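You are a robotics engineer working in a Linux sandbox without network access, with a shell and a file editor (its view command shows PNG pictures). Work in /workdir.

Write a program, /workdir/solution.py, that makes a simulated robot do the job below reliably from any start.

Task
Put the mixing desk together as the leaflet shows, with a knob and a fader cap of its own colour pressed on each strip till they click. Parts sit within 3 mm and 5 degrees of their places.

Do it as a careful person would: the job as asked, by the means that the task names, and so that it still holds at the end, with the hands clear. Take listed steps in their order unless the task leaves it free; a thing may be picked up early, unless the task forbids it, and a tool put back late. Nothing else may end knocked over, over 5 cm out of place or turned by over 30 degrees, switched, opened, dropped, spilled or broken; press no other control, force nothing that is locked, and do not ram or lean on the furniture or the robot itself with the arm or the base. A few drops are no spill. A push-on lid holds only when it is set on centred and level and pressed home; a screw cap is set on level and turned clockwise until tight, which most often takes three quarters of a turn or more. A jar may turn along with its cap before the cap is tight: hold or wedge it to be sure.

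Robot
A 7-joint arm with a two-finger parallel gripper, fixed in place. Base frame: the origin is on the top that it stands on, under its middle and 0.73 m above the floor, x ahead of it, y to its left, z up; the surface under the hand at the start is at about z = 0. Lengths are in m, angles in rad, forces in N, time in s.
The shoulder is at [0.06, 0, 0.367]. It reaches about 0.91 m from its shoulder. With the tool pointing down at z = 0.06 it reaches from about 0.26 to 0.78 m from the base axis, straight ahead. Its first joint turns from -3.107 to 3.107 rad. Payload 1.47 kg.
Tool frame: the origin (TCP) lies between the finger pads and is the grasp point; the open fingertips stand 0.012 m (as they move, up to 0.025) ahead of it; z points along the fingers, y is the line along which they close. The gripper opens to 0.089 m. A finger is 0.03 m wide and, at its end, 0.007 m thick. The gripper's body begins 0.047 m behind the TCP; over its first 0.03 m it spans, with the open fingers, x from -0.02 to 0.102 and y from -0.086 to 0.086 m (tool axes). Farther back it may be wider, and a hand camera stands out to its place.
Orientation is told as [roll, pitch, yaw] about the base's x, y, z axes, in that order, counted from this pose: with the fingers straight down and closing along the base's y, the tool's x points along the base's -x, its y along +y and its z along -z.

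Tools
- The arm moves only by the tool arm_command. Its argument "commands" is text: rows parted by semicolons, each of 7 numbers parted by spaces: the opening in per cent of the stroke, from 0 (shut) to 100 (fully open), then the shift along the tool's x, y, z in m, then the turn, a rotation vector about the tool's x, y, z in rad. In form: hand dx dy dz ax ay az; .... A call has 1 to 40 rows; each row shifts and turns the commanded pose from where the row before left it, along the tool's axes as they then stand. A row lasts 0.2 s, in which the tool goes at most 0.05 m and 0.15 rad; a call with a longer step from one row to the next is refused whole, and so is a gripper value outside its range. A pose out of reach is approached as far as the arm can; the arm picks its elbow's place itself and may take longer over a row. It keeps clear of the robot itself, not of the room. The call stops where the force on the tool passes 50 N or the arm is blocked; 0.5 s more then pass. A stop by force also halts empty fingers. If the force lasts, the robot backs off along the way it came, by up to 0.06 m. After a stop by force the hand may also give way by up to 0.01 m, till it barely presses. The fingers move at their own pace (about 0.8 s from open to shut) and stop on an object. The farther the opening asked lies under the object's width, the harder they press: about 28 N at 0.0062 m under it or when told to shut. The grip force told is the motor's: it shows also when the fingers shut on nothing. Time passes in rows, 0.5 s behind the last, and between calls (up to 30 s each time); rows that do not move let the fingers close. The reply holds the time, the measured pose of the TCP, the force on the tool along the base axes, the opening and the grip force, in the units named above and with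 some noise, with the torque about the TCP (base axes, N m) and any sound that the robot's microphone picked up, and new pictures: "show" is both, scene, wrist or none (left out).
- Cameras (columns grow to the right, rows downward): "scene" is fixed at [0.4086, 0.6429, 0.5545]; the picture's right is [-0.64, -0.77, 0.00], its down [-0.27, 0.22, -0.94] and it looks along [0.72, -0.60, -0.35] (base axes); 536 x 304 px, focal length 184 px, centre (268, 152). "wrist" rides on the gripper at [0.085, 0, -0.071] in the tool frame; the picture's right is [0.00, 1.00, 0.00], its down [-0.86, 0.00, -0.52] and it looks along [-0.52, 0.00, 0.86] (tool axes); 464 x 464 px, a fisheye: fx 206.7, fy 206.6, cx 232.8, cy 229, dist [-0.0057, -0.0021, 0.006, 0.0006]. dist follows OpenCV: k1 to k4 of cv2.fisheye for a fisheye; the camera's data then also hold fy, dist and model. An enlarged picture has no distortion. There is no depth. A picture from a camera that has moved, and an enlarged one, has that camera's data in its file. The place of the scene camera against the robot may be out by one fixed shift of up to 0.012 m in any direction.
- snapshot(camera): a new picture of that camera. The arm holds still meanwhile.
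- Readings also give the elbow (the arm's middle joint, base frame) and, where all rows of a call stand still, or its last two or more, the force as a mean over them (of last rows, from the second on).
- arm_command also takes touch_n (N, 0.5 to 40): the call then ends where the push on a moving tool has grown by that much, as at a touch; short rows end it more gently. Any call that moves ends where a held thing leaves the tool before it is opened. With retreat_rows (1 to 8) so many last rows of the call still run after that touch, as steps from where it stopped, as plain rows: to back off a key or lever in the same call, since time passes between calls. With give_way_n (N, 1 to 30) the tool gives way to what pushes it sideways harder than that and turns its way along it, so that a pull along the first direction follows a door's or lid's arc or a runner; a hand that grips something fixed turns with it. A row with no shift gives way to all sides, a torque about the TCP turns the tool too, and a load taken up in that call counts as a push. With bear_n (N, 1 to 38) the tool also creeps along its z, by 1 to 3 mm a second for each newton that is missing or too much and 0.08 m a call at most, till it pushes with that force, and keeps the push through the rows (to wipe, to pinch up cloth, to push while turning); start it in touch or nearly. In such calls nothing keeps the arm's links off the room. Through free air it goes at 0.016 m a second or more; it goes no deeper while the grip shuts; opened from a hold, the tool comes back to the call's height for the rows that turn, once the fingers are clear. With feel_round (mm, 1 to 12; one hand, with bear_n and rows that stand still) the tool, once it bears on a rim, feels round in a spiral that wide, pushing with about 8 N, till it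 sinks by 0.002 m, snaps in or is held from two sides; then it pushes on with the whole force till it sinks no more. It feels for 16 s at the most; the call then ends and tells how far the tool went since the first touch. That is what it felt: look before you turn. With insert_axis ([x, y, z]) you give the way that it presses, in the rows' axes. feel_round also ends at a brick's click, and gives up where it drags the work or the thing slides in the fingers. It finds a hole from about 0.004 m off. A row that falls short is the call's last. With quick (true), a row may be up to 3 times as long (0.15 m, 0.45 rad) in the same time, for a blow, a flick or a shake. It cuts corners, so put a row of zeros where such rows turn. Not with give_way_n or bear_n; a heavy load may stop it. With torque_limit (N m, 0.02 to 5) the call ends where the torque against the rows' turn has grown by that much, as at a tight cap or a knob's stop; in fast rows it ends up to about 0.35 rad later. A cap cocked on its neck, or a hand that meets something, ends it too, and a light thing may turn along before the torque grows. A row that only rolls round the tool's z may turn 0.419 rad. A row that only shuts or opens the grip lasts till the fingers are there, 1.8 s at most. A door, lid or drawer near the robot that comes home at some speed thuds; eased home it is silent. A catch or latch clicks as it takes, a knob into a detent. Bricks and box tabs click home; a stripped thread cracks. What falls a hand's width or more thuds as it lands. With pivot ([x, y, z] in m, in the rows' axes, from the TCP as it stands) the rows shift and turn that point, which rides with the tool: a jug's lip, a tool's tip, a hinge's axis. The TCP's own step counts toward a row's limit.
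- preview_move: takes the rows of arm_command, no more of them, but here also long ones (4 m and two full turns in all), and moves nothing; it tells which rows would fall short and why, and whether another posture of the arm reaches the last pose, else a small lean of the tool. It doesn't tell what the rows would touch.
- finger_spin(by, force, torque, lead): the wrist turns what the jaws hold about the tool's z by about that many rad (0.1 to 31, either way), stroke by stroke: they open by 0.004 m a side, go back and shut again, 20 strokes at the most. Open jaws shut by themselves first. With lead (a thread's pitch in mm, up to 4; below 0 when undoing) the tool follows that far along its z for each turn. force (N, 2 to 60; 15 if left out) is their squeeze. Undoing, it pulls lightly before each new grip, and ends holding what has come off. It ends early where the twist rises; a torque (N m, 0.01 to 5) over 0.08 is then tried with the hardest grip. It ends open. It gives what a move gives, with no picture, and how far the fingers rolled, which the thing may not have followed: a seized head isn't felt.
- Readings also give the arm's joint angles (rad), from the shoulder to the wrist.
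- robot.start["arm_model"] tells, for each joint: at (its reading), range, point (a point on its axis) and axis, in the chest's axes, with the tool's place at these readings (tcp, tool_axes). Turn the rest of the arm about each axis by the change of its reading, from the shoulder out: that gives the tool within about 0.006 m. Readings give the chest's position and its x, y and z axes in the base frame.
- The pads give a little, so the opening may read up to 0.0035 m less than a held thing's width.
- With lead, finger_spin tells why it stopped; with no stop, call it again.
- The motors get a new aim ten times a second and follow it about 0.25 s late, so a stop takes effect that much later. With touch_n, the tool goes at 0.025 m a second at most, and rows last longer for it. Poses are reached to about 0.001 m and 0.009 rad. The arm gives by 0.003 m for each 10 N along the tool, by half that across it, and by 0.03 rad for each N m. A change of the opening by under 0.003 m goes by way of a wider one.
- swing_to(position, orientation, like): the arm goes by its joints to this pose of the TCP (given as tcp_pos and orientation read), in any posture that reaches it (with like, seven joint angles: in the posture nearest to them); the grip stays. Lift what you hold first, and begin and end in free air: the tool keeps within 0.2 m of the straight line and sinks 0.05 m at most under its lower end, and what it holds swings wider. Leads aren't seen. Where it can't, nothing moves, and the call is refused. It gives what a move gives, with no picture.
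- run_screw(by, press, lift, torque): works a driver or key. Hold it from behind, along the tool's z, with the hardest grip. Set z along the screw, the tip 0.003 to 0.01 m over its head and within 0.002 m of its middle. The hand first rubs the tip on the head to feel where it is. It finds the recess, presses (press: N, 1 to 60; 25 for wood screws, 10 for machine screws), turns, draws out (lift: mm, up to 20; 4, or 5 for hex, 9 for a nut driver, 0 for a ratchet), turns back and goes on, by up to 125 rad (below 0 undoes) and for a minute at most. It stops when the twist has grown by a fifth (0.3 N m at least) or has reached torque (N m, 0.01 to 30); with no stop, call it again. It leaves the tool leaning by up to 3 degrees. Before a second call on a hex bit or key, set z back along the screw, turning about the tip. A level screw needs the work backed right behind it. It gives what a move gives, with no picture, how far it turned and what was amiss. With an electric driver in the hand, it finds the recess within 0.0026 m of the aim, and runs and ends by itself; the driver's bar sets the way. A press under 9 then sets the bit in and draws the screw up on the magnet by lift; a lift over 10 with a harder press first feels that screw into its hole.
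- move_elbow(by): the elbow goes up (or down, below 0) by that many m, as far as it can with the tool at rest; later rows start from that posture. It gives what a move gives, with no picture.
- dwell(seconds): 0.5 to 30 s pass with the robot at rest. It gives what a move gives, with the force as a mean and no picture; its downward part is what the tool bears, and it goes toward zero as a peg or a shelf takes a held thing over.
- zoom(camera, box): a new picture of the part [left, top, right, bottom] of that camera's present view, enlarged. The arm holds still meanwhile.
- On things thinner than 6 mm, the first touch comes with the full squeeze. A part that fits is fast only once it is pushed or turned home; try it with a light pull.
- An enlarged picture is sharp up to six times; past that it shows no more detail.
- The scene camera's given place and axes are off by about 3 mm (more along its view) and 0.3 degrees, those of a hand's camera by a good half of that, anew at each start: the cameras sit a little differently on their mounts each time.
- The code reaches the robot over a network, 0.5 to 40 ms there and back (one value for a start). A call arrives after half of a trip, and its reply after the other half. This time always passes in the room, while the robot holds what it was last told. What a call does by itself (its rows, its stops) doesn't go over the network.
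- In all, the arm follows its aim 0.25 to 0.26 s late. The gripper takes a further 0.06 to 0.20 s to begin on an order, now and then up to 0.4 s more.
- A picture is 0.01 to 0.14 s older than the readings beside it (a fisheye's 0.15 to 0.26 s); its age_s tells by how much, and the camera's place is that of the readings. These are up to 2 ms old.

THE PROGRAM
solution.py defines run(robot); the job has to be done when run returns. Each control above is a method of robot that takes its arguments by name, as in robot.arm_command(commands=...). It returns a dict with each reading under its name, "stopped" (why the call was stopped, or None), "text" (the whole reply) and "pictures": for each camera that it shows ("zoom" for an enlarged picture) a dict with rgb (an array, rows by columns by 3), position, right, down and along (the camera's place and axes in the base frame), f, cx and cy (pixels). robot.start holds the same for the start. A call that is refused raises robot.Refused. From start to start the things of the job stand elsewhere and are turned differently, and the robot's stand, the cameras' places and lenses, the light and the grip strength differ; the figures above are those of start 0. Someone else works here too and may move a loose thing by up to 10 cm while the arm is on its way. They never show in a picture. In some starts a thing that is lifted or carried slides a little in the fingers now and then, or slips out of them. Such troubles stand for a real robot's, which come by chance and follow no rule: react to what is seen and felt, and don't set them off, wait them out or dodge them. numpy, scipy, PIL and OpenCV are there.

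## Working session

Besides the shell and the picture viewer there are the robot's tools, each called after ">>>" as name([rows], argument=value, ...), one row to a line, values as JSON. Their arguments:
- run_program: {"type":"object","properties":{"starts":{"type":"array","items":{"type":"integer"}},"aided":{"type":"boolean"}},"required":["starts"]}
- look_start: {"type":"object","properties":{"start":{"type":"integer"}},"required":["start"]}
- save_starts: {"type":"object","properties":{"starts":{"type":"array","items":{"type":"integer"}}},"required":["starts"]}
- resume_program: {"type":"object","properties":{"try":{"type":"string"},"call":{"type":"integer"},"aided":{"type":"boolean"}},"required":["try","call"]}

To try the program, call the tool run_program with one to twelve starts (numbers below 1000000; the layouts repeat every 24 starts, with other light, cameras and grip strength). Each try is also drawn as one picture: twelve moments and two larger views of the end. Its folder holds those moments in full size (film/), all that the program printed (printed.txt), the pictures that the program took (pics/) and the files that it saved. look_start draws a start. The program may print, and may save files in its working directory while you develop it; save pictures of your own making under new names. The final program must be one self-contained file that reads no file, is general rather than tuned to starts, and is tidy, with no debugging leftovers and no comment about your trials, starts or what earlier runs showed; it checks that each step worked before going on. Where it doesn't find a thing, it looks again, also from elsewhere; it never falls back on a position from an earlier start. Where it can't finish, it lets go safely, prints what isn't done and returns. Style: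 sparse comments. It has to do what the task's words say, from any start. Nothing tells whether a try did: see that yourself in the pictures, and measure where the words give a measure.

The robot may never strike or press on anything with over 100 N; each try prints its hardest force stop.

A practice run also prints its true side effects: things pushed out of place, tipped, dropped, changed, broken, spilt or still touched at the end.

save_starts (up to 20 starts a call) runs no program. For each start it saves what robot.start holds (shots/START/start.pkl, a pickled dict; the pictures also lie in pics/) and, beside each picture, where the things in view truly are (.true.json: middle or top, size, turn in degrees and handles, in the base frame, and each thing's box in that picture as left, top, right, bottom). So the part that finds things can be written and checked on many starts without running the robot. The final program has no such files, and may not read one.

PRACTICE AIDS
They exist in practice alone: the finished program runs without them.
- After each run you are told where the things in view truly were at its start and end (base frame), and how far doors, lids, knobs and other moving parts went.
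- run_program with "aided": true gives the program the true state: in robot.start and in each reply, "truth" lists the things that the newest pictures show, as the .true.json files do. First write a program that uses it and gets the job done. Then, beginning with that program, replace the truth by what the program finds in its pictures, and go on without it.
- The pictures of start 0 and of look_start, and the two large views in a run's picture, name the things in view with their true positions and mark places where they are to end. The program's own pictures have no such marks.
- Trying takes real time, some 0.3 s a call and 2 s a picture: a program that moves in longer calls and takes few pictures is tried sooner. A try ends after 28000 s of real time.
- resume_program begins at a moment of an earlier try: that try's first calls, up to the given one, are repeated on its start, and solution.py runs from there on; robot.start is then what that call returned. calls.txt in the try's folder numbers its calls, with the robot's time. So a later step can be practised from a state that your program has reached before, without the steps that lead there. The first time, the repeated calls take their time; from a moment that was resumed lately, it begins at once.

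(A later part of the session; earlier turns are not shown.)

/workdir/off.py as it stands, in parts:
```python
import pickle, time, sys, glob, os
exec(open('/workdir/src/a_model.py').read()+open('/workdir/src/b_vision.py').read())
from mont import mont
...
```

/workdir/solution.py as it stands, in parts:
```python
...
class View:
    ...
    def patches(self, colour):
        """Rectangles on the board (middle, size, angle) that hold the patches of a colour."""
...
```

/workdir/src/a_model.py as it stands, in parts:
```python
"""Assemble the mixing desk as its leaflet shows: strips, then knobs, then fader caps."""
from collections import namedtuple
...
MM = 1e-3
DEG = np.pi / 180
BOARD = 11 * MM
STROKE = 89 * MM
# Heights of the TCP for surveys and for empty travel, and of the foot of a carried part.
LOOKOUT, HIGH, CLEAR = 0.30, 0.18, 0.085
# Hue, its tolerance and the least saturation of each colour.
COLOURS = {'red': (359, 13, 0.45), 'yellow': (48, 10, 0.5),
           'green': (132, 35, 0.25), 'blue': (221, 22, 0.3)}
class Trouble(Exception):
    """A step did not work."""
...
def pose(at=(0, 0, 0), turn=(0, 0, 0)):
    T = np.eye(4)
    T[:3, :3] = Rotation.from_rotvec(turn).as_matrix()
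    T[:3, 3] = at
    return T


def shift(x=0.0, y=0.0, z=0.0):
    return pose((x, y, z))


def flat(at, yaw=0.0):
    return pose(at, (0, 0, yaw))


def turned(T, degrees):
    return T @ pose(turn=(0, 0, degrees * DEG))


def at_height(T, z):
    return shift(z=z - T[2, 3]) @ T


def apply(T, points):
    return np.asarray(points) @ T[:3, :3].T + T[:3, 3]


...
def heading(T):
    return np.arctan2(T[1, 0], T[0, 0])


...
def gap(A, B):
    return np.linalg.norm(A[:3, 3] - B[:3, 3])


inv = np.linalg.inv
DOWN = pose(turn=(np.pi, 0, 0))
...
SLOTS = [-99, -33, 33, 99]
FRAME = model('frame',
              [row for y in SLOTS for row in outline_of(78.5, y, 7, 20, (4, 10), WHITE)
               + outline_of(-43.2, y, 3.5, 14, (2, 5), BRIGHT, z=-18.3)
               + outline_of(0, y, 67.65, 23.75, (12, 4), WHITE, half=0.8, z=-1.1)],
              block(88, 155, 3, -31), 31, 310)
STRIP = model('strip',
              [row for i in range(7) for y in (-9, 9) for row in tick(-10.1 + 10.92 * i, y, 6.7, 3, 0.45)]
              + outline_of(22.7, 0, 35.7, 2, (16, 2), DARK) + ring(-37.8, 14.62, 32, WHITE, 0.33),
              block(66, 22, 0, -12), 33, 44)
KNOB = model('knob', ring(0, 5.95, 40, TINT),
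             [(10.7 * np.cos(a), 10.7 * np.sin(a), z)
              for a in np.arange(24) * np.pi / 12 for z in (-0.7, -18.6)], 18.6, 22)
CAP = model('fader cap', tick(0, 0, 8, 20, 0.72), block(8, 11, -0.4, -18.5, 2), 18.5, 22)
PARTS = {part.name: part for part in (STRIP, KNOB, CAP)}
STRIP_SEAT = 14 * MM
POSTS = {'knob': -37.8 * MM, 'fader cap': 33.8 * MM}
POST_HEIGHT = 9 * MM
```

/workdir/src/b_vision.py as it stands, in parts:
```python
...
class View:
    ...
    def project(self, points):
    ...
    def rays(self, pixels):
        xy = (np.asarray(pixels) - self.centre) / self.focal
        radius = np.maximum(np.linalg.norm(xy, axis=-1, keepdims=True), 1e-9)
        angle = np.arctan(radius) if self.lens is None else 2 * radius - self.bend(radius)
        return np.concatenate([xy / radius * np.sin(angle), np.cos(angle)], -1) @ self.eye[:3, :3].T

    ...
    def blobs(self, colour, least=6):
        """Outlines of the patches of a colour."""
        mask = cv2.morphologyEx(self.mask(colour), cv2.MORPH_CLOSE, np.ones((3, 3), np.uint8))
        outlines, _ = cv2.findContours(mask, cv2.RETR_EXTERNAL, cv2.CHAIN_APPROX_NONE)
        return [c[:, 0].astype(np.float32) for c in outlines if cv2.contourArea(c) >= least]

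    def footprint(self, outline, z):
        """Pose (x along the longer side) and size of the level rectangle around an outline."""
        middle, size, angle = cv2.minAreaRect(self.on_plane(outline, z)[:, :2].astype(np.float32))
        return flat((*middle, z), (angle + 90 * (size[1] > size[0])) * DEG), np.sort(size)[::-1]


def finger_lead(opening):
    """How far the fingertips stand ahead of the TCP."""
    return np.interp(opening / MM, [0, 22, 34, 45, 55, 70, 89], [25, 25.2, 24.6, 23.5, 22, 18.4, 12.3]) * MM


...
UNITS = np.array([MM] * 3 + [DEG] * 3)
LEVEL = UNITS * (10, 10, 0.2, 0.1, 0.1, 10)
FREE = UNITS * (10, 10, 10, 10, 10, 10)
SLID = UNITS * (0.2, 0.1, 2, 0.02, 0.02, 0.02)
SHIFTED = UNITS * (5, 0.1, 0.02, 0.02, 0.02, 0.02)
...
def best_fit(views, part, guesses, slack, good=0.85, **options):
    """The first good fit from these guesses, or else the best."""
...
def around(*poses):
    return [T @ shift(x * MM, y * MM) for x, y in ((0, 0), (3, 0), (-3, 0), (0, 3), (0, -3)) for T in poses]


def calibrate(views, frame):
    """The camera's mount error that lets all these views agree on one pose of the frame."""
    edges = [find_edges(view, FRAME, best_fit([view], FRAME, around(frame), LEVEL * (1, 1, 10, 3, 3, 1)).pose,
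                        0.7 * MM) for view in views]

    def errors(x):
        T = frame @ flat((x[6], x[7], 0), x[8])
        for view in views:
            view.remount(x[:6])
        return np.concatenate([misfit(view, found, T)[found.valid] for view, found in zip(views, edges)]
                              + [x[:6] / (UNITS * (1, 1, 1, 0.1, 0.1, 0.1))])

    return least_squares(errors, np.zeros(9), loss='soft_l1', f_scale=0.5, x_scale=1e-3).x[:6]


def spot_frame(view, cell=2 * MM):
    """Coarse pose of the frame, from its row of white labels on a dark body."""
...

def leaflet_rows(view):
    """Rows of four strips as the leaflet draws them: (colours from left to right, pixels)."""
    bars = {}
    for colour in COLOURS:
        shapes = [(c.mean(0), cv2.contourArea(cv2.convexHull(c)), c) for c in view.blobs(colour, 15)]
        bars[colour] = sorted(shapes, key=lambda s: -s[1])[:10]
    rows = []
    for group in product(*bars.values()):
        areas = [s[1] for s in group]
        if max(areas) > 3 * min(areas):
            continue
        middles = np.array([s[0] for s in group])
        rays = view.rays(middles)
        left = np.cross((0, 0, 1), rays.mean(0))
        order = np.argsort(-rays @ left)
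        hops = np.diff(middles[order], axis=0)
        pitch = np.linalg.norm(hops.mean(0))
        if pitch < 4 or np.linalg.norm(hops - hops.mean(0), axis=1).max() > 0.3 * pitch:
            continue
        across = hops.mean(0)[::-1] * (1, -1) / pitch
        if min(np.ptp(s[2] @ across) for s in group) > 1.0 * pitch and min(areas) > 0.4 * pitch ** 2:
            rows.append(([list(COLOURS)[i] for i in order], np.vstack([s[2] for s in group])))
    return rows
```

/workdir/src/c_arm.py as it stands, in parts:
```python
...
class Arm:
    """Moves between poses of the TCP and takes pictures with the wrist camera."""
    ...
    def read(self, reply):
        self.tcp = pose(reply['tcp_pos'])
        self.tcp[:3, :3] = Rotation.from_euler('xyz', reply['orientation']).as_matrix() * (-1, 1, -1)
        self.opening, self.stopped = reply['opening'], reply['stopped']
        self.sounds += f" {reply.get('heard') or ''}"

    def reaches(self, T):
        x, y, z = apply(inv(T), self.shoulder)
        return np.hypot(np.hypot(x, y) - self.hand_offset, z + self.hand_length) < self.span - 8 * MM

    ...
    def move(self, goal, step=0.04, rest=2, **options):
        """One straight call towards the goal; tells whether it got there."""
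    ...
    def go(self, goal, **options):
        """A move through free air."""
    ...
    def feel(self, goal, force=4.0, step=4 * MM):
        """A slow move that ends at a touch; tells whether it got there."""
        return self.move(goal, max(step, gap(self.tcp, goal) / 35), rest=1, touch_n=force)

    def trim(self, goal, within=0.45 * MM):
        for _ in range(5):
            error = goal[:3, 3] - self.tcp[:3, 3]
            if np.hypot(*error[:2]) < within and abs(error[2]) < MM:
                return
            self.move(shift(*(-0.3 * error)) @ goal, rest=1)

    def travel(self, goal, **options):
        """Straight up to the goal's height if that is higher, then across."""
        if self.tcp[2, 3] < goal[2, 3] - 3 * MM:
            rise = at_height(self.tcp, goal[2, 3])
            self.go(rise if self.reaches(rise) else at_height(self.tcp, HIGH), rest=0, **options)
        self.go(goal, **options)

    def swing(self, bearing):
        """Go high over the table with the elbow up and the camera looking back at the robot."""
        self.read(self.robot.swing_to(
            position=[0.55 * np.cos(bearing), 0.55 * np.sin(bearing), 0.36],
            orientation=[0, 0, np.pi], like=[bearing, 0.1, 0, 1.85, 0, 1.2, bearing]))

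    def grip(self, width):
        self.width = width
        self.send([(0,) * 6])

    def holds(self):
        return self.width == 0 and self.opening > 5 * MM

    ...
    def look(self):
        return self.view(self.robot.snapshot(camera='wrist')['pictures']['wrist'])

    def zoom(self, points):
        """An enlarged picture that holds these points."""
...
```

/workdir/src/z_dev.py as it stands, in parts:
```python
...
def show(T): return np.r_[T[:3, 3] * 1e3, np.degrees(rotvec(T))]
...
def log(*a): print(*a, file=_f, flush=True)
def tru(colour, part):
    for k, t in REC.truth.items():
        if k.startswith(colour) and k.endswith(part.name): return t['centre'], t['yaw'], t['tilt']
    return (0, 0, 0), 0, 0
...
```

```bash
cd /workdir; cp src/d_job.py src/old_job.py
cat > src/d_job.py <<'EOF'


# ---------------------------------------------------------------- grasps

Thing = namedtuple('Thing', 'colour part pose low high')
Grasp = namedtuple('Grasp', 'yaw lean width')
FINGER = 15 * MM
LOOK_ABOVE = 45 * MM


def tool_for(part, T, grasp):
    """The tool's pose on the top of an upright part; the fingers lean to the part's front."""
    lead, lean = finger_lead(part.width), grasp.lean * DEG
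    tool = turned(T, grasp.yaw) @ pose(turn=(0, -lean, 0)) @ DOWN \
        @ shift(x=10 * MM * np.sin(lean), z=7 * MM - lead)
    lowest = apply(tool, [(-FINGER, 0, lead), (FINGER, 0, lead)])[:, 2].min()
    return shift(z=T[2, 3] - (11.5 if part is STRIP else 13.5) * MM - lowest) @ tool


def hand_points(tool, width):
    lead = finger_lead(width)
    fingers = [(x, side * (width / 2 + out * MM), lead - up * MM)
               for x, side, (out, up) in product(np.linspace(-FINGER, FINGER, 5), (-1, 1),
                                                 ((0, 0), (7, 0), (10, 15), (16, 30)))]
    body = list(product(np.linspace(-0.02, 0.102, 7), np.linspace(-0.086, 0.086, 9), [-0.047]))
    return apply(tool, fingers + body)


def clearance(points, things):
    gaps = [points[:, 2].min() - BOARD + 2 * MM]
    for thing in things:
        local = apply(inv(thing.pose), points)
        gaps.append(np.maximum(thing.low - local, local - thing.high).max(1).min())
    return min(gaps)


# ---------------------------------------------------------------- the job

class Job:
    def __init__(self, robot):
        self.robot, self.arm = robot, Arm(robot)
        self.frame, self.order = None, []
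        self.loose, self.placed = [], {}
        self.in_hand = None

    def covers(self):
        return [(PARTS[name], self.frame @ T) for (name, _), T in self.placed.items()]

    def obstacles(self):
        return self.loose + [Thing(None, part, T, part.low, part.high)
                             for part, T in [(FRAME, self.frame)] + self.covers()]

    def hover(self, T, z):
        """Bring the empty hand over a place, or as near to it as the arm reaches."""
        goal = flat((*T[:2, 3], z), heading(self.frame)) @ DOWN
        inward = (self.arm.shoulder - goal[:3, 3]) * (0.01, 0.01, 0)
        while not self.arm.reaches(goal):
            goal = pose(inward) @ goal
        self.arm.width = STROKE
        self.arm.travel(goal)

    def lookout(self, aside=0.0):
        self.hover(self.frame @ shift(0.02, aside), LOOKOUT)
        return self.arm.look()

    def balance(self, view):
        """Take the grey board in front of the frame as neutral."""
        points = apply(self.frame, [(0.11, y, -FRAME.height) for y in np.arange(-0.3, 0.3, 0.01)])
        uv = view.project(points).astype(int).clip(0, len(view.rgb) - 1)
        grey = np.median(view.picture['rgb'][uv[:, 1], uv[:, 0]], 0) + 1.0
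        self.arm.gains = grey.mean() / grey

    def measure_frame(self):
        """Refine the frame's pose from the lookout; tells whether it is there."""
        view = self.lookout()
        spotted = spot_frame(view)
        if spotted is not None and gap(spotted, self.frame) > 6 * MM:
            self.frame = spotted
        self.balance(view)
        view = self.arm.zoom(apply(self.frame, FRAME.hull))
        found = best_fit([view], FRAME, around(self.frame), LEVEL, covers=self.covers())
        log('frame', show(found.pose), found.score)  #DEV
        self.frame = flat((*found.pose[:2, 3], BOARD + FRAME.height), heading(found.pose))
        return found.score > 0.5

    def find_frame(self):
        arm = self.arm
        arm.go(at_height(arm.tcp, max(arm.tcp[2, 3], 0.36)))
        bearing = 0.6 * np.arctan2(arm.tcp[1, 3], arm.tcp[0, 3])
        for turn in (0, -0.6, 0.6, -1.2, 1.2):
            arm.swing(bearing + turn)
            self.frame = spot_frame(arm.look())
            if self.frame is not None and self.measure_frame():
                return
        raise Trouble('the frame was not found')

    def calibrate_camera(self):
        views = []
        for z, yaw in ((LOOKOUT, 0), (0.15, -60), (0.15, 60), (0.13, 0)):
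            self.arm.go(turned(at_height(self.frame, z), yaw) @ DOWN)
            views.append(self.arm.zoom(apply(self.frame, FRAME.hull)))
        self.arm.mount, self.frame = calibrate(views, self.frame)
        log('mount', self.arm.mount / UNITS, show(self.frame))  #DEV

    def read_leaflet(self):
        arm = self.arm
        for aside, pitch in product((0, -0.15, 0.15), (0, 0.45)):
            arm.go(self.frame @ pose((0, aside, LOOKOUT - self.frame[2, 3]), (0, pitch, 0)) @ DOWN)
            view = arm.look()
            rows = leaflet_rows(view)
            if rows:
                pixels = np.vstack([row[1] for row in rows])
                rows += leaflet_rows(arm.zoom(view.eye[:3, 3] + 0.3 * view.rays(pixels)))
            orders = [row[0] for row in rows]
            log('leaflet', [''.join(c[0] for c in o) for o in orders])  #DEV
            for order in orders:
                if orders.count(order) >= max(2, 0.7 * len(orders)):
                    self.order = order
                    return
        raise Trouble('the leaflet could not be read')

    # ------------------------------------------------------------ finding parts

    def survey(self, aside=0.0):
        """List the patches of colour that two lookouts place low beside the frame or on it."""
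        views = [self.lookout(aside + side) for side in (-0.06, 0.06)]
        self.loose = []
        for colour in COLOURS:
            for T, size in patches(views, colour):
                x, y, z = apply(inv(self.frame), T[:3, 3])
                top = 0.085 if x > -0.1 else 0.047
                taken = colour in self.order and ('strip', colour) in self.placed \
                    and gap(self.frame @ self.placed['strip', colour], T) < 0.04
                if -0.015 < T[2, 3] < top and np.hypot(x, y) < 0.5 and not taken:
                    half = np.append(size / 2, 12 * MM)
                    part = STRIP if size[0] > 70 * MM else None
                    self.loose.append(Thing(colour, part, T, -half - (0, 0, 0.03), half))
                    log('lead', colour, np.array([x, y, T[2, 3], *size]) * 1e3)  #DEV
        self.loose.sort(key=lambda thing: thing.pose[2, 3] > 0.047)

    def measure(self, part, guesses, slack=LEVEL, view=None):
        view = view or self.arm.zoom(apply(guesses[0], part.hull * 1.3))
        return best_fit([view], part, guesses, slack, outline=part is not STRIP)

    def identify(self, thing):
        """Look at a patch from above and tell which part it is and how it stands."""
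        self.hover(thing.pose, HIGH)
        half = thing.high + (0.025, 0.025, 0)
        view = self.arm.zoom(apply(thing.pose, list(product(*zip(-half, half)))))
        best = (0.6, None)
        for part in (STRIP,) if thing.part is STRIP else (KNOB, CAP):
            prints = [view.footprint(blob, BOARD + part.height - 8 * MM) for blob in view.blobs(thing.colour, 300)]
            prints = [T for T, size in prints if 0.6 < size[0] / max(part.high - part.low) < 1.7]
            if not prints:
                continue
            T = at_height(min(prints, key=lambda T: gap(T, thing.pose)), BOARD + part.height)
            ahead = flat(T[:3, 3], heading(self.frame))
            guesses = {'strip': [T, turned(T, 180)], 'knob': [ahead],
                       'fader cap': [turned(ahead, a) for a in (0, 22, -22, 45, -45, 68, -68, 90)]}[part.name]
            found = self.measure(part, around(*guesses), view=view)
            log('cand', part.name, show(T)[:2], show(found.pose), round(found.score, 2), tru(thing.colour, part))  #DEV
            best = max(best, (found.score, Thing(thing.colour, part, found.pose, part.low, part.high)),
                       key=lambda result: result[0])
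            if best[0] > 0.85:
                break
        return best[1]

    def find(self, part, colour):
        for aside in (None, 0.0, -0.15, 0.15):
            if aside is not None:
                self.survey(aside)
            for thing in list(self.loose):
                if thing.colour == colour and (thing.part is part or (thing.part is None and part is not STRIP)):
                    self.loose = [other for other in self.loose if other is not thing]
                    thing = self.identify(thing)
                    if thing and thing.part is part:
                        return thing.pose
                    if thing:
                        self.loose.append(thing)
        raise Trouble(f'the {colour} {part.name} was not found')

    # ------------------------------------------------------------ picking

    def choose_grasp(self, part, T):
        yaws = {'strip': (0,), 'knob': range(-90, 91, 15), 'fader cap': (0,)}[part.name]
        things = [thing for thing in self.obstacles() if part is STRIP or thing.part is FRAME
                  or gap(thing.pose, T) < 0.2]
        options = []
        for yaw, lean, play in product(yaws, range(0, 50, 5), (20, 14, 9)):
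            grasp = Grasp(yaw, lean, part.width + play * MM)
            tool = tool_for(part, T, grasp)
            if self.arm.reaches(tool) and self.arm.reaches(at_height(tool, HIGH)):
                room = clearance(hand_points(tool, grasp.width), things)
                options.append((lean / 10 + abs(yaw) / 40 - play / 10 + max(0, 4 - room / MM), grasp))
        if not options:
            raise Trouble(f'the {part.name} is out of reach')
        log('grasp', min(options))  #DEV
        return min(options)[1]

    def pick(self, part, colour):
        """Grip the part and return its pose in the tool's frame."""
        arm = self.arm
        T = self.find(part, colour)
        grasp = self.choose_grasp(part, T)
        tool = tool_for(part, T, grasp)
        arm.width = grasp.width
        arm.travel(at_height(tool, HIGH))
        arm.lower(shift(z=LOOK_ABOVE) @ tool)
        found = self.measure(part, around(T))
        log('close', show(found.pose), found.score, tru(colour, part))  #DEV
        if found.score < 0.6:
            raise Trouble(f'the {colour} {part.name} is no longer where it was')
        T = found.pose
        tool = tool_for(part, T, grasp)
        arm.lower(tool)
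        arm.trim(tool, 0.8 * MM)
        arm.grip(0)
        if abs(arm.opening - part.width) > 4 * MM:
            arm.grip(grasp.width)
            raise Trouble(f'the grip missed the {colour} {part.name}')
        T = T @ shift(y=0) if False else pose(-arm.tcp[:3, 1] * (inv(arm.tcp) @ T)[1, 3]) @ T
        self.in_hand = (part, arm.tcp, grasp.width)
        found = self.measure(part, [T], LEVEL * (1, 0.1, 1, 1, 1, 0.3))
        log('gripped', show(inv(T) @ found.pose), found.score, show(DOWN @ inv(arm.tcp) @ found.pose), tru(colour, part))  #DEV
        if found.score < 0.5:
            raise Trouble(f'the {colour} {part.name} sits badly in the fingers')
        return inv(arm.tcp) @ found.pose

    def let_go(self):
        """Put a held part back where it was taken, and lift the hand clear."""
        arm = self.arm
        if arm.holds() and self.in_hand:
            part, tool, width = self.in_hand
            arm.travel(at_height(tool, CLEAR + 0.045))
            arm.feel(shift(z=-3 * MM) @ tool)
            arm.grip(width)
        self.in_hand = None
        arm.move(at_height(arm.tcp, max(arm.tcp[2, 3], HIGH)))

    # ------------------------------------------------------------ fitting

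    def base_of(self, part, colour):
        """What the part goes on, that thing's pose, and the part's place on it."""
        if part is STRIP:
            return FRAME, self.frame, shift(0, SLOTS[self.order.index(colour)] * MM, STRIP_SEAT)
        return STRIP, self.frame @ self.placed['strip', colour], shift(POSTS[part.name], 0, part.height)

    def aim(self, part, colour, held):
        """Measure the held part and its place in one picture."""
        arm = self.arm
        base, at, offset = self.base_of(part, colour)
        area = product((-0.03, 0.09), (-0.03, 0.03)) if part is STRIP else product((-0.02, 0.06), (-0.02, 0.02))
        ground = apply(at @ at_height(offset, 0), [(x, y, 0) for x, y in area])
        view = arm.zoom(np.vstack([apply(arm.tcp @ held, part.hull), ground]))
        guesses = [shift(z=-drop * MM) @ arm.tcp @ held for drop in (0, 3, 6, 9, -3)]
        if part is STRIP:
            own = best_fit([view], part, guesses, SWUNG)
        else:
            own = best_fit([view], part, guesses, SLID, good=0.88)
        covers = [(part, own.pose)] + [cover for cover in self.covers() if cover[0] is not base]
        under = best_fit([view], base, around(at), LEVEL, covers=covers)
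        log('aim', show(inv(arm.tcp @ held) @ own.pose), round(own.score, 2), show(under.pose), round(under.score, 2), tru(colour, part), 'est', show(own.pose)[:3])  #DEV
        if own.score < 0.5:
            raise Trouble(f'the {colour} {part.name} has shifted in the fingers')
        if under.score < 0.5:
            raise Trouble(f'the {base.name} is no longer where it was')
        return inv(arm.tcp) @ own.pose, under.pose @ offset

    def press(self, part, goal, depth):
        """Feel the way down to the goal; tells whether the part went home."""
        arm = self.arm
        arm.sounds = ''
        arm.feel(shift(z=-3 * MM) @ goal, 4, step=2 * MM)
        short = arm.tcp[2, 3] - goal[2, 3]
        log('felt', show(inv(at_height(pose(goal[:3, 3]), goal[2, 3])) @ pose(arm.tcp[:3, 3]))[:3], arm.sounds)  #DEV
        if part is STRIP:
            return short < 2 * MM and arm.holds()
        for force in (8, 8):
            if 'snap' in arm.sounds or short > depth - 3.5 * MM:
                break
            arm.feel(shift(z=-5 * MM) @ arm.tcp, force, step=1.5 * MM)
            log('pressed', (arm.tcp[:3, 3] - goal[:3, 3]) * 1e3, arm.sounds)  #DEV
        return 'snap' in arm.sounds

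    def put(self, part, colour, held):
        arm = self.arm
        _, at, offset = self.base_of(part, colour)
        place = at @ offset
        depth = STRIP.height - STRIP_SEAT if part is STRIP else POST_HEIGHT
        arm.travel(at_height(place, CLEAR + part.height) @ inv(held), step=0.025)
        held, place = self.aim(part, colour, held)
        for x, y in ((0, 0), (0, 0), (1.5, 0), (-1.5, 0), (0, 1.5), (0, -1.5)):
            arm.go(shift(z=depth + 3 * MM) @ place @ inv(held), step=0.015)
            held, place = self.aim(part, colour, held)
            goal = place @ shift(x * MM, y * MM) @ inv(held)
            arm.go(shift(z=depth + 1.5 * MM) @ goal, rest=1)
            arm.trim(shift(z=depth + 1.5 * MM) @ goal)
            if self.press(part, goal, depth):
                break
        else:
            raise Trouble(f'the {colour} {part.name} did not go home')
        arm.grip(part.width + (11 if part is STRIP else 18) * MM)
        self.in_hand = None
        arm.go(shift(z=LOOK_ABOVE) @ goal)
        found = self.measure(part, [place], LEVEL * (1, 1, 5, 1, 1, 1) if part is STRIP else LEVEL)
        log('placed', show(found.pose), found.score, show(inv(place) @ found.pose), arm.sounds, tru(colour, part))  #DEV
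        if found.score < 0.6 or gap(found.pose, place) > 3 * MM or 'pop' in arm.sounds:
            raise Trouble(f'the {colour} {part.name} did not stay in its place')
        self.placed[part.name, colour] = inv(self.frame) @ found.pose

    def install(self, part, colour):
        for _ in range(4):
            try:
                return self.put(part, colour, self.pick(part, colour))
            except Trouble as trouble:
                print(f'Trouble: {trouble}')
                log('TROUBLE', trouble, tru(colour, part))  #DEV
                self.arm.look()  #DEV
                self.let_go()
                self.measure_frame()
                self.survey()
                log('after', tru(colour, part))  #DEV

    def run(self):
        self.find_frame()
        self.calibrate_camera()
        self.read_leaflet()
        for part, colour in product((STRIP, KNOB, CAP), self.order):
            log('=====', colour, part.name)  #DEV
            if part is STRIP or ('strip', colour) in self.placed:
                self.install(part, colour)
        self.lookout()
        missing = [f'{colour} {name}' for name, colour in product(PARTS, self.order)
                   if (name, colour) not in self.placed]
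        print('Not fitted: ' + ', '.join(missing) if missing else 'The mixing desk is complete.')


def run(robot):
    try:
        Job(robot).run()
    except (Trouble, robot.Refused) as trouble:
        print(f'The mixing desk is not assembled: {trouble}')
EOF
python3 - <<'EOF'
import re
p='/workdir/src/d_job.py'; s=open(p).read()
s=s.replace("T = T @ shift(y=0) if False else pose(","T = pose(")
open(p,'w').write(s)
p='/workdir/src/a_model.py'; s=open(p).read()
s=s.replace("0.30, 0.18, 0.085","0.30, 0.18, 0.092"); open(p,'w').write(s)
p='/workdir/src/b_vision.py'; s=open(p).read()
s=s.replace("SLID = UNITS","SWUNG = UNITS * (5, 1, 5, 1, 8, 1)\nSLID = UNITS")
s=s.replace('''    return least_squares(errors, np.zeros(9), loss='soft_l1', f_scale=0.5, x_scale=1e-3).x[:6]''',
'''    x = least_squares(errors, np.zeros(9), loss='soft_l1', f_scale=0.5, x_scale=1e-3).x
    return x[:6], frame @ flat((x[6], x[7], 0), x[8])''')
s=s.replace('''def leaflet_rows(view):''','''def patches(views, colour):
    """Pose and size of each patch of a colour that both views show at one place."""
    found = []
    middles = [[(blob, view.footprint(blob, BOARD)[0][:3, 3] - view.eye[:3, 3]) for blob in view.blobs(colour)]
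               for view in views]
    first, second = (view.eye[:3, 3] for view in views)
    for (blob_a, a), (blob_b, b) in product(*middles):
        s, t = np.linalg.lstsq(np.column_stack([a, -b]), second - first, rcond=None)[0]
        point = second + t * b
        if np.linalg.norm(first + s * a - point) > 6 * MM or not 0.5 < t < 1.5:
            continue
        (_, other), (T, size) = views[0].footprint(blob_a, point[2]), views[1].footprint(blob_b, point[2])
        if 12 * MM < size[0] < 170 * MM and size[1] > 7 * MM and 0.5 < size[0] / other[0] < 2:
            found.append((T, size))
    return found


def leaflet_rows(view):''')
open(p,'w').write(s)
p='/workdir/src/c_arm.py'; s=open(p).read()
s=s.replace('''    def trim(self''','''    def lower(self, goal):
        if not self.feel(goal, 5.0, step=5 * MM):
            raise Trouble('the hand met something on its way down')

    def trim(self''')
open(p,'w').write(s)
EOF
cat > mk.sh <<'EOF'
#!/bin/bash
# mk.sh job-file [final]
cd /workdir
if [ "$2" = final ]; then cat src/a_model.py src/b_vision.py src/c_arm.py $1 | grep -v '#DEV' > solution.py
else cat src/a_model.py src/b_vision.py src/c_arm.py $1 src/z_dev.py > solution.py; fi
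python3 -m py_compile solution.py
EOF
./mk.sh src/d_job.py; python3 -c "
import pickle,numpy as np
exec(open('/workdir/src/a_model.py').read()+open('/workdir/src/b_vision.py').read()+open('/workdir/src/c_arm.py').read()+open('/workdir/src/d_job.py').read())
class R: start=pickle.load(open('runs/012_start1/r000.pkl','rb'))
a=Arm(R); print(a.span,a.hand_length,a.hand_offset,a.shoulder)
np.set_printoptions(precision=4,suppress=True)
for lean in (0,20,35):
  t=tool_for(KNOB,flat((0,0,.0296)),Grasp(0,lean,.04)); print(t[:3,3],t[:3,2])
print(tool_for(STRIP,flat((0,0,.044)),Grasp(0,0,.04)))
"
```

```text
0.6489079681227631 0.24679459 0.0760331573303253 [0.0599 0.     0.3669]
[0.     0.     0.0413] [ 0. -0. -1.]
[-0.003   0.      0.0449] [ 0.342  -0.     -0.9397]
[-0.0057  0.      0.0453] [ 0.5736 -0.     -0.8192]
[[ 1.      0.      0.      0.    ]
 [ 0.     -1.     -0.      0.    ]
 [ 0.      0.     -1.      0.0561]
 [ 0.      0.      0.      1.    ]]
```

>>> run_program(starts=[1,3], aided=true)

```text
start 1: the program ran to its end; ended at 1038 s after 848 calls; force stops 0; side effects: none; picture: runs/015_start1/film.png
truly, at the start (base frame, m): blue channel strip middle [0.505, -0.46, 0.032], turned 90.0 degrees; green channel strip middle [0.505, -0.375, 0.032], turned 90.0 degrees; yellow channel strip middle [0.505, 0.045, 0.032], turned 90.0 degrees; red channel strip middle [0.505, 0.13, 0.032], turned 90.0 degrees; yellow gain knob middle [0.662, -0.375, 0.02], turned 90.0 degrees; red gain knob middle [0.662, -0.435, 0.02], turned 90.0 degrees; blue gain knob middle [0.662, -0.255, 0.02], turned 90.0 degrees; green gain knob middle [0.662, -0.315, 0.02], turned 90.0 degrees; yellow fader cap middle [0.662, 0.105, 0.02], turned 90.0 degrees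; red fader cap middle [0.662, 0.045, 0.02], turned 90.0 degrees; blue fader cap middle [0.662, -0.015, 0.02], turned 90.0 degrees; green fader cap middle [0.662, -0.075, 0.02], turned 90.0 degrees; small mixing desk frame middle [0.53, -0.165, 0.028], turned 90.0 degrees; mixer kit board middle [0.55, -0.165, 0.006], turned 90.0 degrees
truly, at the end (base frame, m): blue channel strip middle [0.53, -0.132, 0.044], turned 90.0 degrees; green channel strip middle [0.53, -0.066, 0.044], turned 90.0 degrees; yellow channel strip middle [0.531, -0.264, 0.044], turned 90.0 degrees; red channel strip middle [0.531, -0.199, 0.044], turned 90.0 degrees; yellow gain knob middle [0.493, -0.264, 0.065], turned 90.0 degrees; red gain knob middle [0.493, -0.199, 0.065], turned 91.0 degrees; blue gain knob middle [0.492, -0.132, 0.065], turned 90.0 degrees; green gain knob middle [0.492, -0.066, 0.065], turned 90.0 degrees; yellow fader cap middle [0.565, -0.264, 0.065], turned 90.0 degrees; red fader cap middle [0.656, 0.04, 0.02], turned 90.0 degrees; blue fader cap middle [0.564, -0.132, 0.065], turned 90.0 degrees; green fader cap middle [0.564, -0.066, 0.065], turned 90.0 degrees; small mixing desk frame middle [0.53, -0.165, 0.028], turned 90.0 degrees; mixer kit board middle [0.55, -0.165, 0.006], turned 90.0 degrees; mixing desk leaflet middle [0.242, -0.263, 0.133], turned 90.0 degrees
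truly, parts that move: cable reeler crank turns from 0 (shut) to 360 (open) degrees: 0 at the start, 0 to 0 on the way, 0 at the end; cable reeler supply drum turns from 0 (shut) to 360 (open) degrees: 0 at the start, 0 to 0 on the way, 0 at the end
Trouble: the red fader cap did not go home
Trouble: the red fader cap did not go home
Trouble: the red fader cap did not go home
Trouble: the red fader cap did not go home
Trouble: the blue fader cap did not go home
Trouble: the blue fader cap did not go home
Trouble: the green fader cap did not go home
Not fitted: red fader cap

start 3: the program ran to its end; ended at 1033 s after 850 calls; force stops 0; side effects: none; picture: runs/015_start3/film.png
truly, at the start (base frame, m): blue channel strip middle [0.555, -0.51, 0.032], turned 90.0 degrees; green channel strip middle [0.555, -0.425, 0.032], turned 90.0 degrees; yellow channel strip middle [0.555, -0.005, 0.032], turned 90.0 degrees; red channel strip middle [0.555, 0.08, 0.032], turned 90.0 degrees; yellow gain knob middle [0.712, -0.425, 0.02], turned 90.0 degrees; red gain knob middle [0.712, -0.485, 0.02], turned 90.0 degrees; blue gain knob middle [0.712, -0.305, 0.02], turned 90.0 degrees; green gain knob middle [0.712, -0.365, 0.02], turned 90.0 degrees; yellow fader cap middle [0.712, 0.055, 0.02], turned 90.0 degrees; blue fader cap middle [0.712, -0.065, 0.02], turned 90.0 degrees; green fader cap middle [0.712, -0.125, 0.02], turned 90.0 degrees; small mixing desk frame middle [0.58, -0.215, 0.028], turned 90.0 degrees; mixer kit board middle [0.6, -0.215, 0.006], turned 90.0 degrees; mixing desk leaflet middle [0.272, -0.286, 0.133], turned 99.0 degrees
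truly, at the end (base frame, m): blue channel strip middle [0.581, -0.183, 0.044], turned 90.0 degrees; green channel strip middle [0.581, -0.116, 0.044], turned 90.0 degrees; yellow channel strip middle [0.581, -0.314, 0.044], turned 90.0 degrees; red channel strip middle [0.581, -0.248, 0.044], turned 90.0 degrees; yellow gain knob middle [0.543, -0.314, 0.065], turned 90.0 degrees; red gain knob middle [0.543, -0.248, 0.065], turned 90.0 degrees; blue gain knob middle [0.543, -0.183, 0.065], turned 90.0 degrees; green gain knob middle [0.543, -0.116, 0.065], turned 90.0 degrees; yellow fader cap middle [0.615, -0.314, 0.065], turned 90.0 degrees; red fader cap middle [0.615, -0.248, 0.065], turned 90.0 degrees; blue fader cap middle [0.615, -0.183, 0.065], turned 89.0 degrees; green fader cap middle [0.71, -0.128, 0.02], turned 89.0 degrees; small mixing desk frame middle [0.58, -0.215, 0.028], turned 90.0 degrees; mixer kit board middle [0.6, -0.215, 0.006], turned 90.0 degrees; mixing desk leaflet middle [0.272, -0.286, 0.133], turned 99.0 degrees
truly, parts that move: cable reeler crank turns from 0 (shut) to 360 (open) degrees: 0 at the start, 0 to 0 on the way, 0 at the end; cable reeler supply drum turns from 0 (shut) to 360 (open) degrees: 0 at the start, 0 to 0 on the way, 0 at the end
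Trouble: the blue knob did not stay in its place
Trouble: the blue knob was not found
Trouble: the blue knob was not found
Trouble: the blue knob was not found
Trouble: the yellow fader cap did not go home
Trouble: the yellow fader cap did not go home
Trouble: the green fader cap did not go home
Trouble: the green fader cap did not go home
Trouble: the green fader cap did not go home
Trouble: the green fader cap did not go home
Not fitted: blue knob, green fader cap
```

```bash
cd /workdir; grep -v "^   #" runs/015_start1/log.txt | cut -c1-230 | sed 's/  */ /g' | awk 'NR<=45 || /=====/ || (NR>95 && NR<200)' | grep -v "^lead" | head -150
```

```text
frame [ 530.52 -163.09 42.08 0.02 0.03 0.09] 1.0
mount [-0.36 1.73 0. 0.13 0.03 -0.01] [ 530.54 -164.72 42. 0. 0. 0.07]
leaflet ['yrbg', 'yrbg', 'yrbg', 'yrbg', 'yrbg', 'yrbg']
===== yellow strip
cand strip [502.07 44.76] [505.02 44.95 44.14 0. 0.05 0.09] 0.98 ([0.505, 0.045, 0.032], 90.0, 0)
grasp (-2.0, Grasp(yaw=0, lean=0, width=0.064))
close [504.89 44.36 44.25 0.01 0.08 0.07] 0.9636363636363636 ([0.505, 0.045, 0.032], 90.0, 0)
gripped [ 0.31 -0.16 0.18 0.01 0.04 0.08] 0.9545454545454546 [ -0. -0.16 -11.77 -0.27 0.12 -0.12] ([0.505, 0.045, 0.032], 90.0, 0)
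aim [ 0.6 0. 0.21 0.08 -0.13 -0.04] 0.95 [ 529.96 -164.51 42.29 0.03 0.04 0.07] 0.97 ([0.529, -0.263, 0.113], 90.0, 0) est [ 529.55 -262.97 125.74]
aim [-0.23 -0.25 0.02 0.1 0.12 0.06] 0.95 [ 529.89 -165.37 42.18 -0.03 0.01 0.17] 0.83 ([0.531, -0.265, 0.066], 90.0, 0) est [ 531.41 -264.93 78.45]
felt [-0.4 -0.03 0.93] 
placed [ 529.68 -264.22 56.41 -0.02 0.02 0.15] 0.9636363636363636 [-0.51 0.14 0.19 0.01 0.01 -0.02] ([0.53, -0.264, 0.044], 90.0, 0)
===== red strip
cand strip [502.34 129.42] [505.25 129.51 44.12 0. 0.04 0.08] 0.98 ([0.505, 0.13, 0.032], 90.0, 0)
grasp (-2.0, Grasp(yaw=0, lean=0, width=0.064))
close [504.93 129.97 44.35 0.01 0.1 0.12] 0.9636363636363636 ([0.505, 0.13, 0.032], 90.0, 0)
gripped [-0.06 -0.28 0.2 0. 0.04 0.04] 0.9545454545454546 [ -0.22 -0.28 -12.16 0.01 0.15 -0.05] ([0.505, 0.13, 0.032], 90.0, 0)
aim [ 0.08 0.09 0.16 0.1 -0.11 -0.02] 0.95 [ 529.99 -164.72 42.23 0.07 0.02 0.11] 0.98 ([0.532, -0.196, 0.112], 90.0, 0) est [ 532.04 -196.61 125.01]
aim [ 0.3 -0.01 0.1 -0.05 -0.07 0.06] 0.95 [ 530.23 -165.11 42.15 0.02 0.01 0.13] 0.86 ([0.529, -0.197, 0.066], 90.0, 0) est [ 529.56 -196.98 78.2 ]
felt [ 0.74 -0.59 0.57] 
placed [ 530.71 -198.55 56.49 0.02 0.02 0.22] 0.9636363636363636 [ 0.4 -0.43 0.35 0. 0.01 0.09] ([0.531, -0.198, 0.044], 90.0, 0)
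===== blue strip
cand strip [ 502.33 -459.41] [ 505.42 -459.61 44.1 0. 0.03 0.1 ] 0.98 ([0.505, -0.46, 0.032], 90.0, 0)
grasp (-2.0, Grasp(yaw=0, lean=0, width=0.064))
close [ 505.02 -460.01 44.34 0. 0.1 0.12] 0.9636363636363636 ([0.505, -0.46, 0.032], 90.0, 0)
gripped [ 0.08 -0.3 0.22 0.01 0.05 -0.09] 0.9636363636363636 [ 0.36 -0.3 -13.03 -0.28 -0.14 0.11] ([0.505, -0.46, 0.032], 90.0, 0)
aim [ 0.16 0.28 0.34 0.15 -0.07 -0.03] 0.95 [ 530.31 -164.86 42.1 0.06 -0. 0.1 ] 0.99 ([0.53, -0.134, 0.114], 90.0, 0) est [ 530.5 -134. 126.91]
aim [ 0.15 -0.24 -0.14 0. 0. 0.02] 0.95 [ 530.21 -165.16 41.99 0.01 -0.01 0.09] 0.94 ([0.532, -0.13, 0.067], 90.0, 0) est [ 532.25 -129.74 79.36]
felt [-0.12 0.53 0.66] 
placed [ 530.23 -131.52 56.47 0.01 0.01 0.09] 0.9636363636363636 [0.08 0.64 0.47 0. 0.01 0. ] ([0.53, -0.131, 0.044], 90.0, 0)
===== green strip
cand strip [ 502.46 -375.11] [ 505.51 -375.27 44.15 0. 0.05 0.16] 0.98 ([0.505, -0.375, 0.032], 90.0, 0)
grasp (-2.0, Grasp(yaw=0, lean=0, width=0.064))
===== yellow knob
===== red knob
===== blue knob
===== green knob
cand fader cap [662.26 -75.1 ] [662.25 -75.07 29.52 0. 0.03 0.33] 1.0 ([0.662, -0.075, 0.02], 90.0, 0)
cand knob [ 662.23 -314.27] [ 662.43 -314.71 29.67 -0.01 0.04 0.07] 0.95 ([0.662, -0.315, 0.02], 90.0, 0)
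grasp (-2.0, Grasp(yaw=0, lean=0, width=0.041999999999999996))
close [ 662.02 -315.01 29.79 0.02 0.12 0.07] 0.8962264150943396 ([0.662, -0.315, 0.02], 90.0, 0)
gripped [-0.26 -0.45 0.04 0.02 0.14 -0. ] 0.941747572815534 [ 0.16 -0.45 -11.97 0.27 0.26 -0.02] ([0.662, -0.315, 0.021], 90.0, 0)
aim [ 0.13 -0.02 0.31 0. 0. -0. ] 1.0 [530.28 -65.83 56.55 0.03 -0.01 0.11] 1.0 ([0.494, -0.065, 0.102], 90.0, 0) est [493.41 -65.73 110.64]
aim [ 0.11 -0.06 0.05 0. 0. -0. ] 1.0 [530.24 -65.78 56.6 0.03 0. 0.12] 1.0 ([0.493, -0.066, 0.079], 90.0, 1) est [493.11 -66.79 88.1 ]
felt [ 0.42 -0.02 6.69] 
aim [ 0.12 0.04 0.22 0. 0. -0. ] 1.0 [530.96 -65.76 56.54 0.03 -0.01 0.11] 1.0 ([0.493, -0.065, 0.079], 90.0, 0) est [492.67 -65.2 88.32]
felt [-0.58 -0.3 -0.22] snap
placed [492.7 -65.89 74.96 0.06 0.07 0.11] 0.7924528301886793 [-0.46 -0.05 -0.18 0.02 0.08 0. ] snap ([0.493, -0.066, 0.065], 90.0, 0)
===== yellow fader cap
cand knob [661.95 105.4 ] [664.65 106.1 29.64 -0. -0. 0.07] 0.25 ([0.492, -0.264, 0.065], 90.0, 0)
cand fader cap [661.92 105.4 ] [661.88 105.43 29.64 0. -0. 0.15] 1.0 ([0.662, 0.105, 0.02], 90.0, 0)
grasp (-2.0, Grasp(yaw=0, lean=0, width=0.041999999999999996))
close [662.01 104.82 30.03 0.01 0.08 0.2 ] 1.0 ([0.662, 0.105, 0.02], 90.0, 0)
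gripped [-0.1 -0.9 0.51 0.06 -0.02 -0.06] 0.9827586206896551 [ -0.58 -0.9 -10.66 0.24 -0.06 -0.07] ([0.662, 0.105, 0.02], 90.0, 0)
aim [ 0. -0. -0.17 -0. 0. -0. ] 1.0 [ 530.23 -264.58 56.44 -0.02 0.03 0.31] 0.91 ([0.563, -0.263, 0.101], 90.0, 0) est [ 562.51 -264.23 111.47]
aim [ 0. -0. -0.03 -0. 0. -0. ] 1.0 [ 530.11 -264.65 56.42 -0.02 0.02 0.34] 1.0 ([0.564, -0.264, 0.076], 90.0, 1) est [ 563.54 -264.83 86.24]
felt [-0.5 0.89 1.73] 
pressed [0.1 0.19 1.53] 
pressed [ 1. -0.11 1.63] 
aim [ 0. -0. -0.31 -0. 0. -0. ] 1.0 [ 530.37 -264.02 56.41 -0.02 0.02 0.37] 1.0 ([0.564, -0.264, 0.076], 90.0, 0) est [ 563.46 -264.63 86.23]
felt [ 0.14 -0.06 1.33] 
pressed [ 0.64 -0.56 1.03] 
pressed [ 0.04 -0.76 0.13] snap
placed [ 564.61 -263.71 74.78 -0. 0.02 0.32] 0.8108108108108109 [ 0.43 0.08 -0.12 0.02 0. -0.06] snap ([0.565, -0.264, 0.065], 90.0, 0)
===== red fader cap
cand knob [662.2 44.61] [665.25 43.88 29.61 -0.01 -0. 0.07] 0.26 ([0.493, -0.198, 0.065], 91.0, 0)
cand fader cap [662.16 44.61] [662.05 44.57 29.56 0. 0.04 0.06] 1.0 ([0.662, 0.045, 0.02], 90.0, 0)
grasp (-2.0, Grasp(yaw=0, lean=0, width=0.041999999999999996))
close [661.67 44.82 29.82 0.01 0.13 0.18] 1.0 ([0.662, 0.045, 0.02], 90.0, 0)
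gripped [ 0.03 -1.07 0.3 0.02 0.01 0.13] 1.0 [ -0.11 -1.06 -12.07 -0.08 0.26 0.4 ] ([0.662, 0.045, 0.02], 90.0, 0)
aim [-0. 0. 0.15 -0. -0. -0. ] 1.0 [ 530.75 -197.99 56.5 0.03 0.02 0.05] 0.91 ([0.566, -0.198, 0.101], 90.0, 0) est [ 565.61 -199.24 110.58]
aim [ 0. -0. -0.17 -0. 0. -0. ] 1.0 [ 530.71 -198.45 56.48 0.02 0.02 0.02] 1.0 ([0.564, -0.196, 0.076], 90.0, 0) est [ 563.81 -197.34 86.11]
felt [-0.89 -0.3 1.24] 
pressed [ 0.01 -0.8 1.24] 
pressed [ 0.11 -0.8 1.24] 
aim [ 0. -0. -0.09 -0. 0. -0. ] 1.0 [ 530.49 -198.28 56.5 0.02 0.02 0.13] 1.0 ([0.564, -0.197, 0.077], 90.0, 0) est [ 563.87 -198.14 86.51]
felt [ 0.54 -0.33 1.03] 
pressed [ 0.54 -0.33 1.03] 
pressed [ 0.64 -0.53 1.03] 
aim [-0. 0. 0.07 -0. -0. -0. ] 1.0 [ 530.79 -198.18 56.49 0.02 0.02 0.12] 1.0 ([0.565, -0.198, 0.077], 90.0, 0) est [ 564.24 -198.84 86.38]
felt [ 0.44 -0.32 8.7 ] 
aim [ 0. -0. -0.06 -0. -0. -0. ] 1.0 [ 530.75 -198.24 56.49 0.02 0.02 0.14] 1.0 ([0.565, -0.197, 0.077], 90.0, 0) est [ 564.78 -198.14 87.12]
felt [-0.12 -0.17 1.03] 
pressed [-0.12 -0.17 0.93] 
pressed [ 0.38 -0.17 0.93] 
aim [ 0. -0. -0.06 -0. -0. -0. ] 1.0 [ 529.5 -198.28 56.49 0.02 0.02 0.11] 1.0 ([0.564, -0.197, 0.077], 90.0, 0) est [ 564.07 -198.26 86.66]
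felt [-0.06 -0.62 1.18] 
pressed [ 0.44 -0.82 1.08] 
pressed [ 0.44 -1.02 1.08] 
aim [-0. 0. 0.14 -0. -0. -0. ] 1.0 [ 529.43 -197.96 56.5 0.02 0.02 0.17] 1.0 ([0.563, -0.197, 0.077], 90.0, 0) est [ 562.84 -198.06 86.6 ]
felt [0.49 0.53 1.11] 
pressed [0.79 0.43 1.01] 
pressed [ 1.39 -0.07 1.11] 
TROUBLE the red fader cap did not go home ([0.565, -0.198, 0.066], 90.0, 0)
frame [ 530.66 -164.13 41.99 0. -0.01 0.04] 1.0
after ([0.659, 0.043, 0.02], 90.0, 0)
cand knob [659.24 42.36] [661.86 41.63 29.62 -0.01 -0. 0.04] 0.31 ([0.492, -0.198, 0.065], 91.0, 0)
cand fader cap [659.2 42.36] [659.07 42.29 29.57 0. 0.04 -0.21] 1.0 ([0.659, 0.043, 0.02], 90.0, 0)
grasp (-2.0, Grasp(yaw=0, lean=0, width=0.041999999999999996))
close [659.34 42.29 29.74 0.01 0.12 -0.14] 1.0 ([0.659, 0.043, 0.02], 90.0, 0)
gripped [-0.26 -0.82 0.41 0. -0. 0.63] 0.9827586206896551 [ -0.64 -0.82 -11.44 -0.22 0.23 0.46] ([0.659, 0.042, 0.021], 90.0, 0)
aim [ 0. -0. -0.05 -0. 0. -0. ] 1.0 [ 530.67 -198.09 56.49 0.03 0.02 0.1 ] 0.91 ([0.566, -0.197, 0.103], 90.0, 1) est [ 565.25 -198.09 112.31]
aim [ 0. -0. -0.35 -0. -0. -0. ] 1.0 [ 530.42 -198.29 56.49 0.02 0.02 0.1 ] 1.0 ([0.564, -0.198, 0.077], 90.0, 0) est [ 563.54 -198.59 86.46]
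felt [ 0.37 -0.33 0.78] 
pressed [ 0.37 -0.33 0.78] 
pressed [ 0.37 -0.43 0.78] 
aim [ 0. -0. -0.32 -0. 0. -0. ] 1.0 [ 531.13 -198.43 56.48 0.02 0.02 0.13] 1.0 ([0.565, -0.197, 0.078], 90.0, 0) est [ 564.16 -197.89 86.74]
felt [-0.53 -1.5 0.66] 
pressed [-0.43 -1.4 0.66] 
pressed [-0.23 -1.4 0.66] 
aim [-0. 0. 0.16 -0. -0. -0. ] 1.0 [ 530.95 -199.07 56.48 0.02 0.02 0.05] 1.0 ([0.566, -0.197, 0.078], 90.0, 0) est [ 565.06 -197.79 86.9 ]
felt [0.75 0.08 8.02] 
aim [-0. 0. 0.33 -0. 0. -0. ] 1.0 [ 530.72 -198.94 56.5 0.03 0.02 0.09] 1.0 ([0.565, -0.198, 0.078], 90.0, 0) est [ 564.18 -198.76 87.13]
felt [ 0.47 -0.77 1.05] 
pressed [ 0.97 -0.87 1.05] 
pressed [ 1.37 -1.17 1.25] 
aim [ 0. -0. -0.08 -0. -0. -0. ] 1.0 [ 530.84 -198.96 56.49 0.03 0.02 0.1 ] 1.0 ([0.566, -0.197, 0.077], 90.0, 0) est [ 565.68 -197.96 86.65]
felt [0.25 0.25 8.38] 
aim [-0. 0. 0.34 -0. -0. -0. ] 1.0 [ 530.69 -198.87 56.49 0.02 0.02 0.12] 1.0 ([0.565, -0.198, 0.077], 90.0, 0) est [ 564.58 -199.36 86.89]
felt [0. 0.35 1.22] 
pressed [0. 0.35 1.22] 
pressed [0.1 0.35 1.22] 
TROUBLE the red fader cap did not go home ([0.565, -0.199, 0.066], 90.0, 0)
frame [ 530.69 -164.26 42. 0.01 -0.01 0.09] 1.0
after ([0.658, 0.041, 0.02], 90.0, 0)
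cand knob [658.56 41.47] [661.38 40.81 29.62 0. -0. 0.09] 0.26 ([0.492, -0.199, 0.065], 91.0, 0)
cand fader cap [658.52 41.47] [658.45 41.52 29.56 0. 0.04 0.34] 1.0 ([0.658, 0.041, 0.02], 90.0, 0)
grasp (-2.0, Grasp(yaw=0, lean=0, width=0.041999999999999996))
close [658.5 41.07 29.69 0.01 0.14 0.29] 1.0 ([0.658, 0.041, 0.02], 90.0, 0)
gripped [-0.35 -0.57 0.46 -0.01 -0.01 0.13] 1.0 [ 0.27 -0.57 -11.25 0. 0.01 -0.07] ([0.659, 0.041, 0.021], 90.0, 0)
aim [-0. 0. 0.08 -0. 0. -0. ] 1.0 [ 530.47 -198.61 56.51 0.03 0.02 0.13] 0.91 ([0.564, -0.198, 0.102], 90.0, 0) est [ 563.15 -198.07 111.94]
aim [ 0. -0. -0.37 -0. -0. -0. ] 1.0 [ 530.51 -198.92 56.48 0.02 0.02 0.17] 1.0 ([0.564, -0.197, 0.077], 90.0, 0) est [ 563.55 -197.87 85.77]
felt [ 0.05 -0.54 0.6 ] 
pressed [ 0.25 -0.64 0.6 ] 
pressed [ 0.35 -0.64 0.6 ] 
===== blue fader cap
===== green fader cap
```

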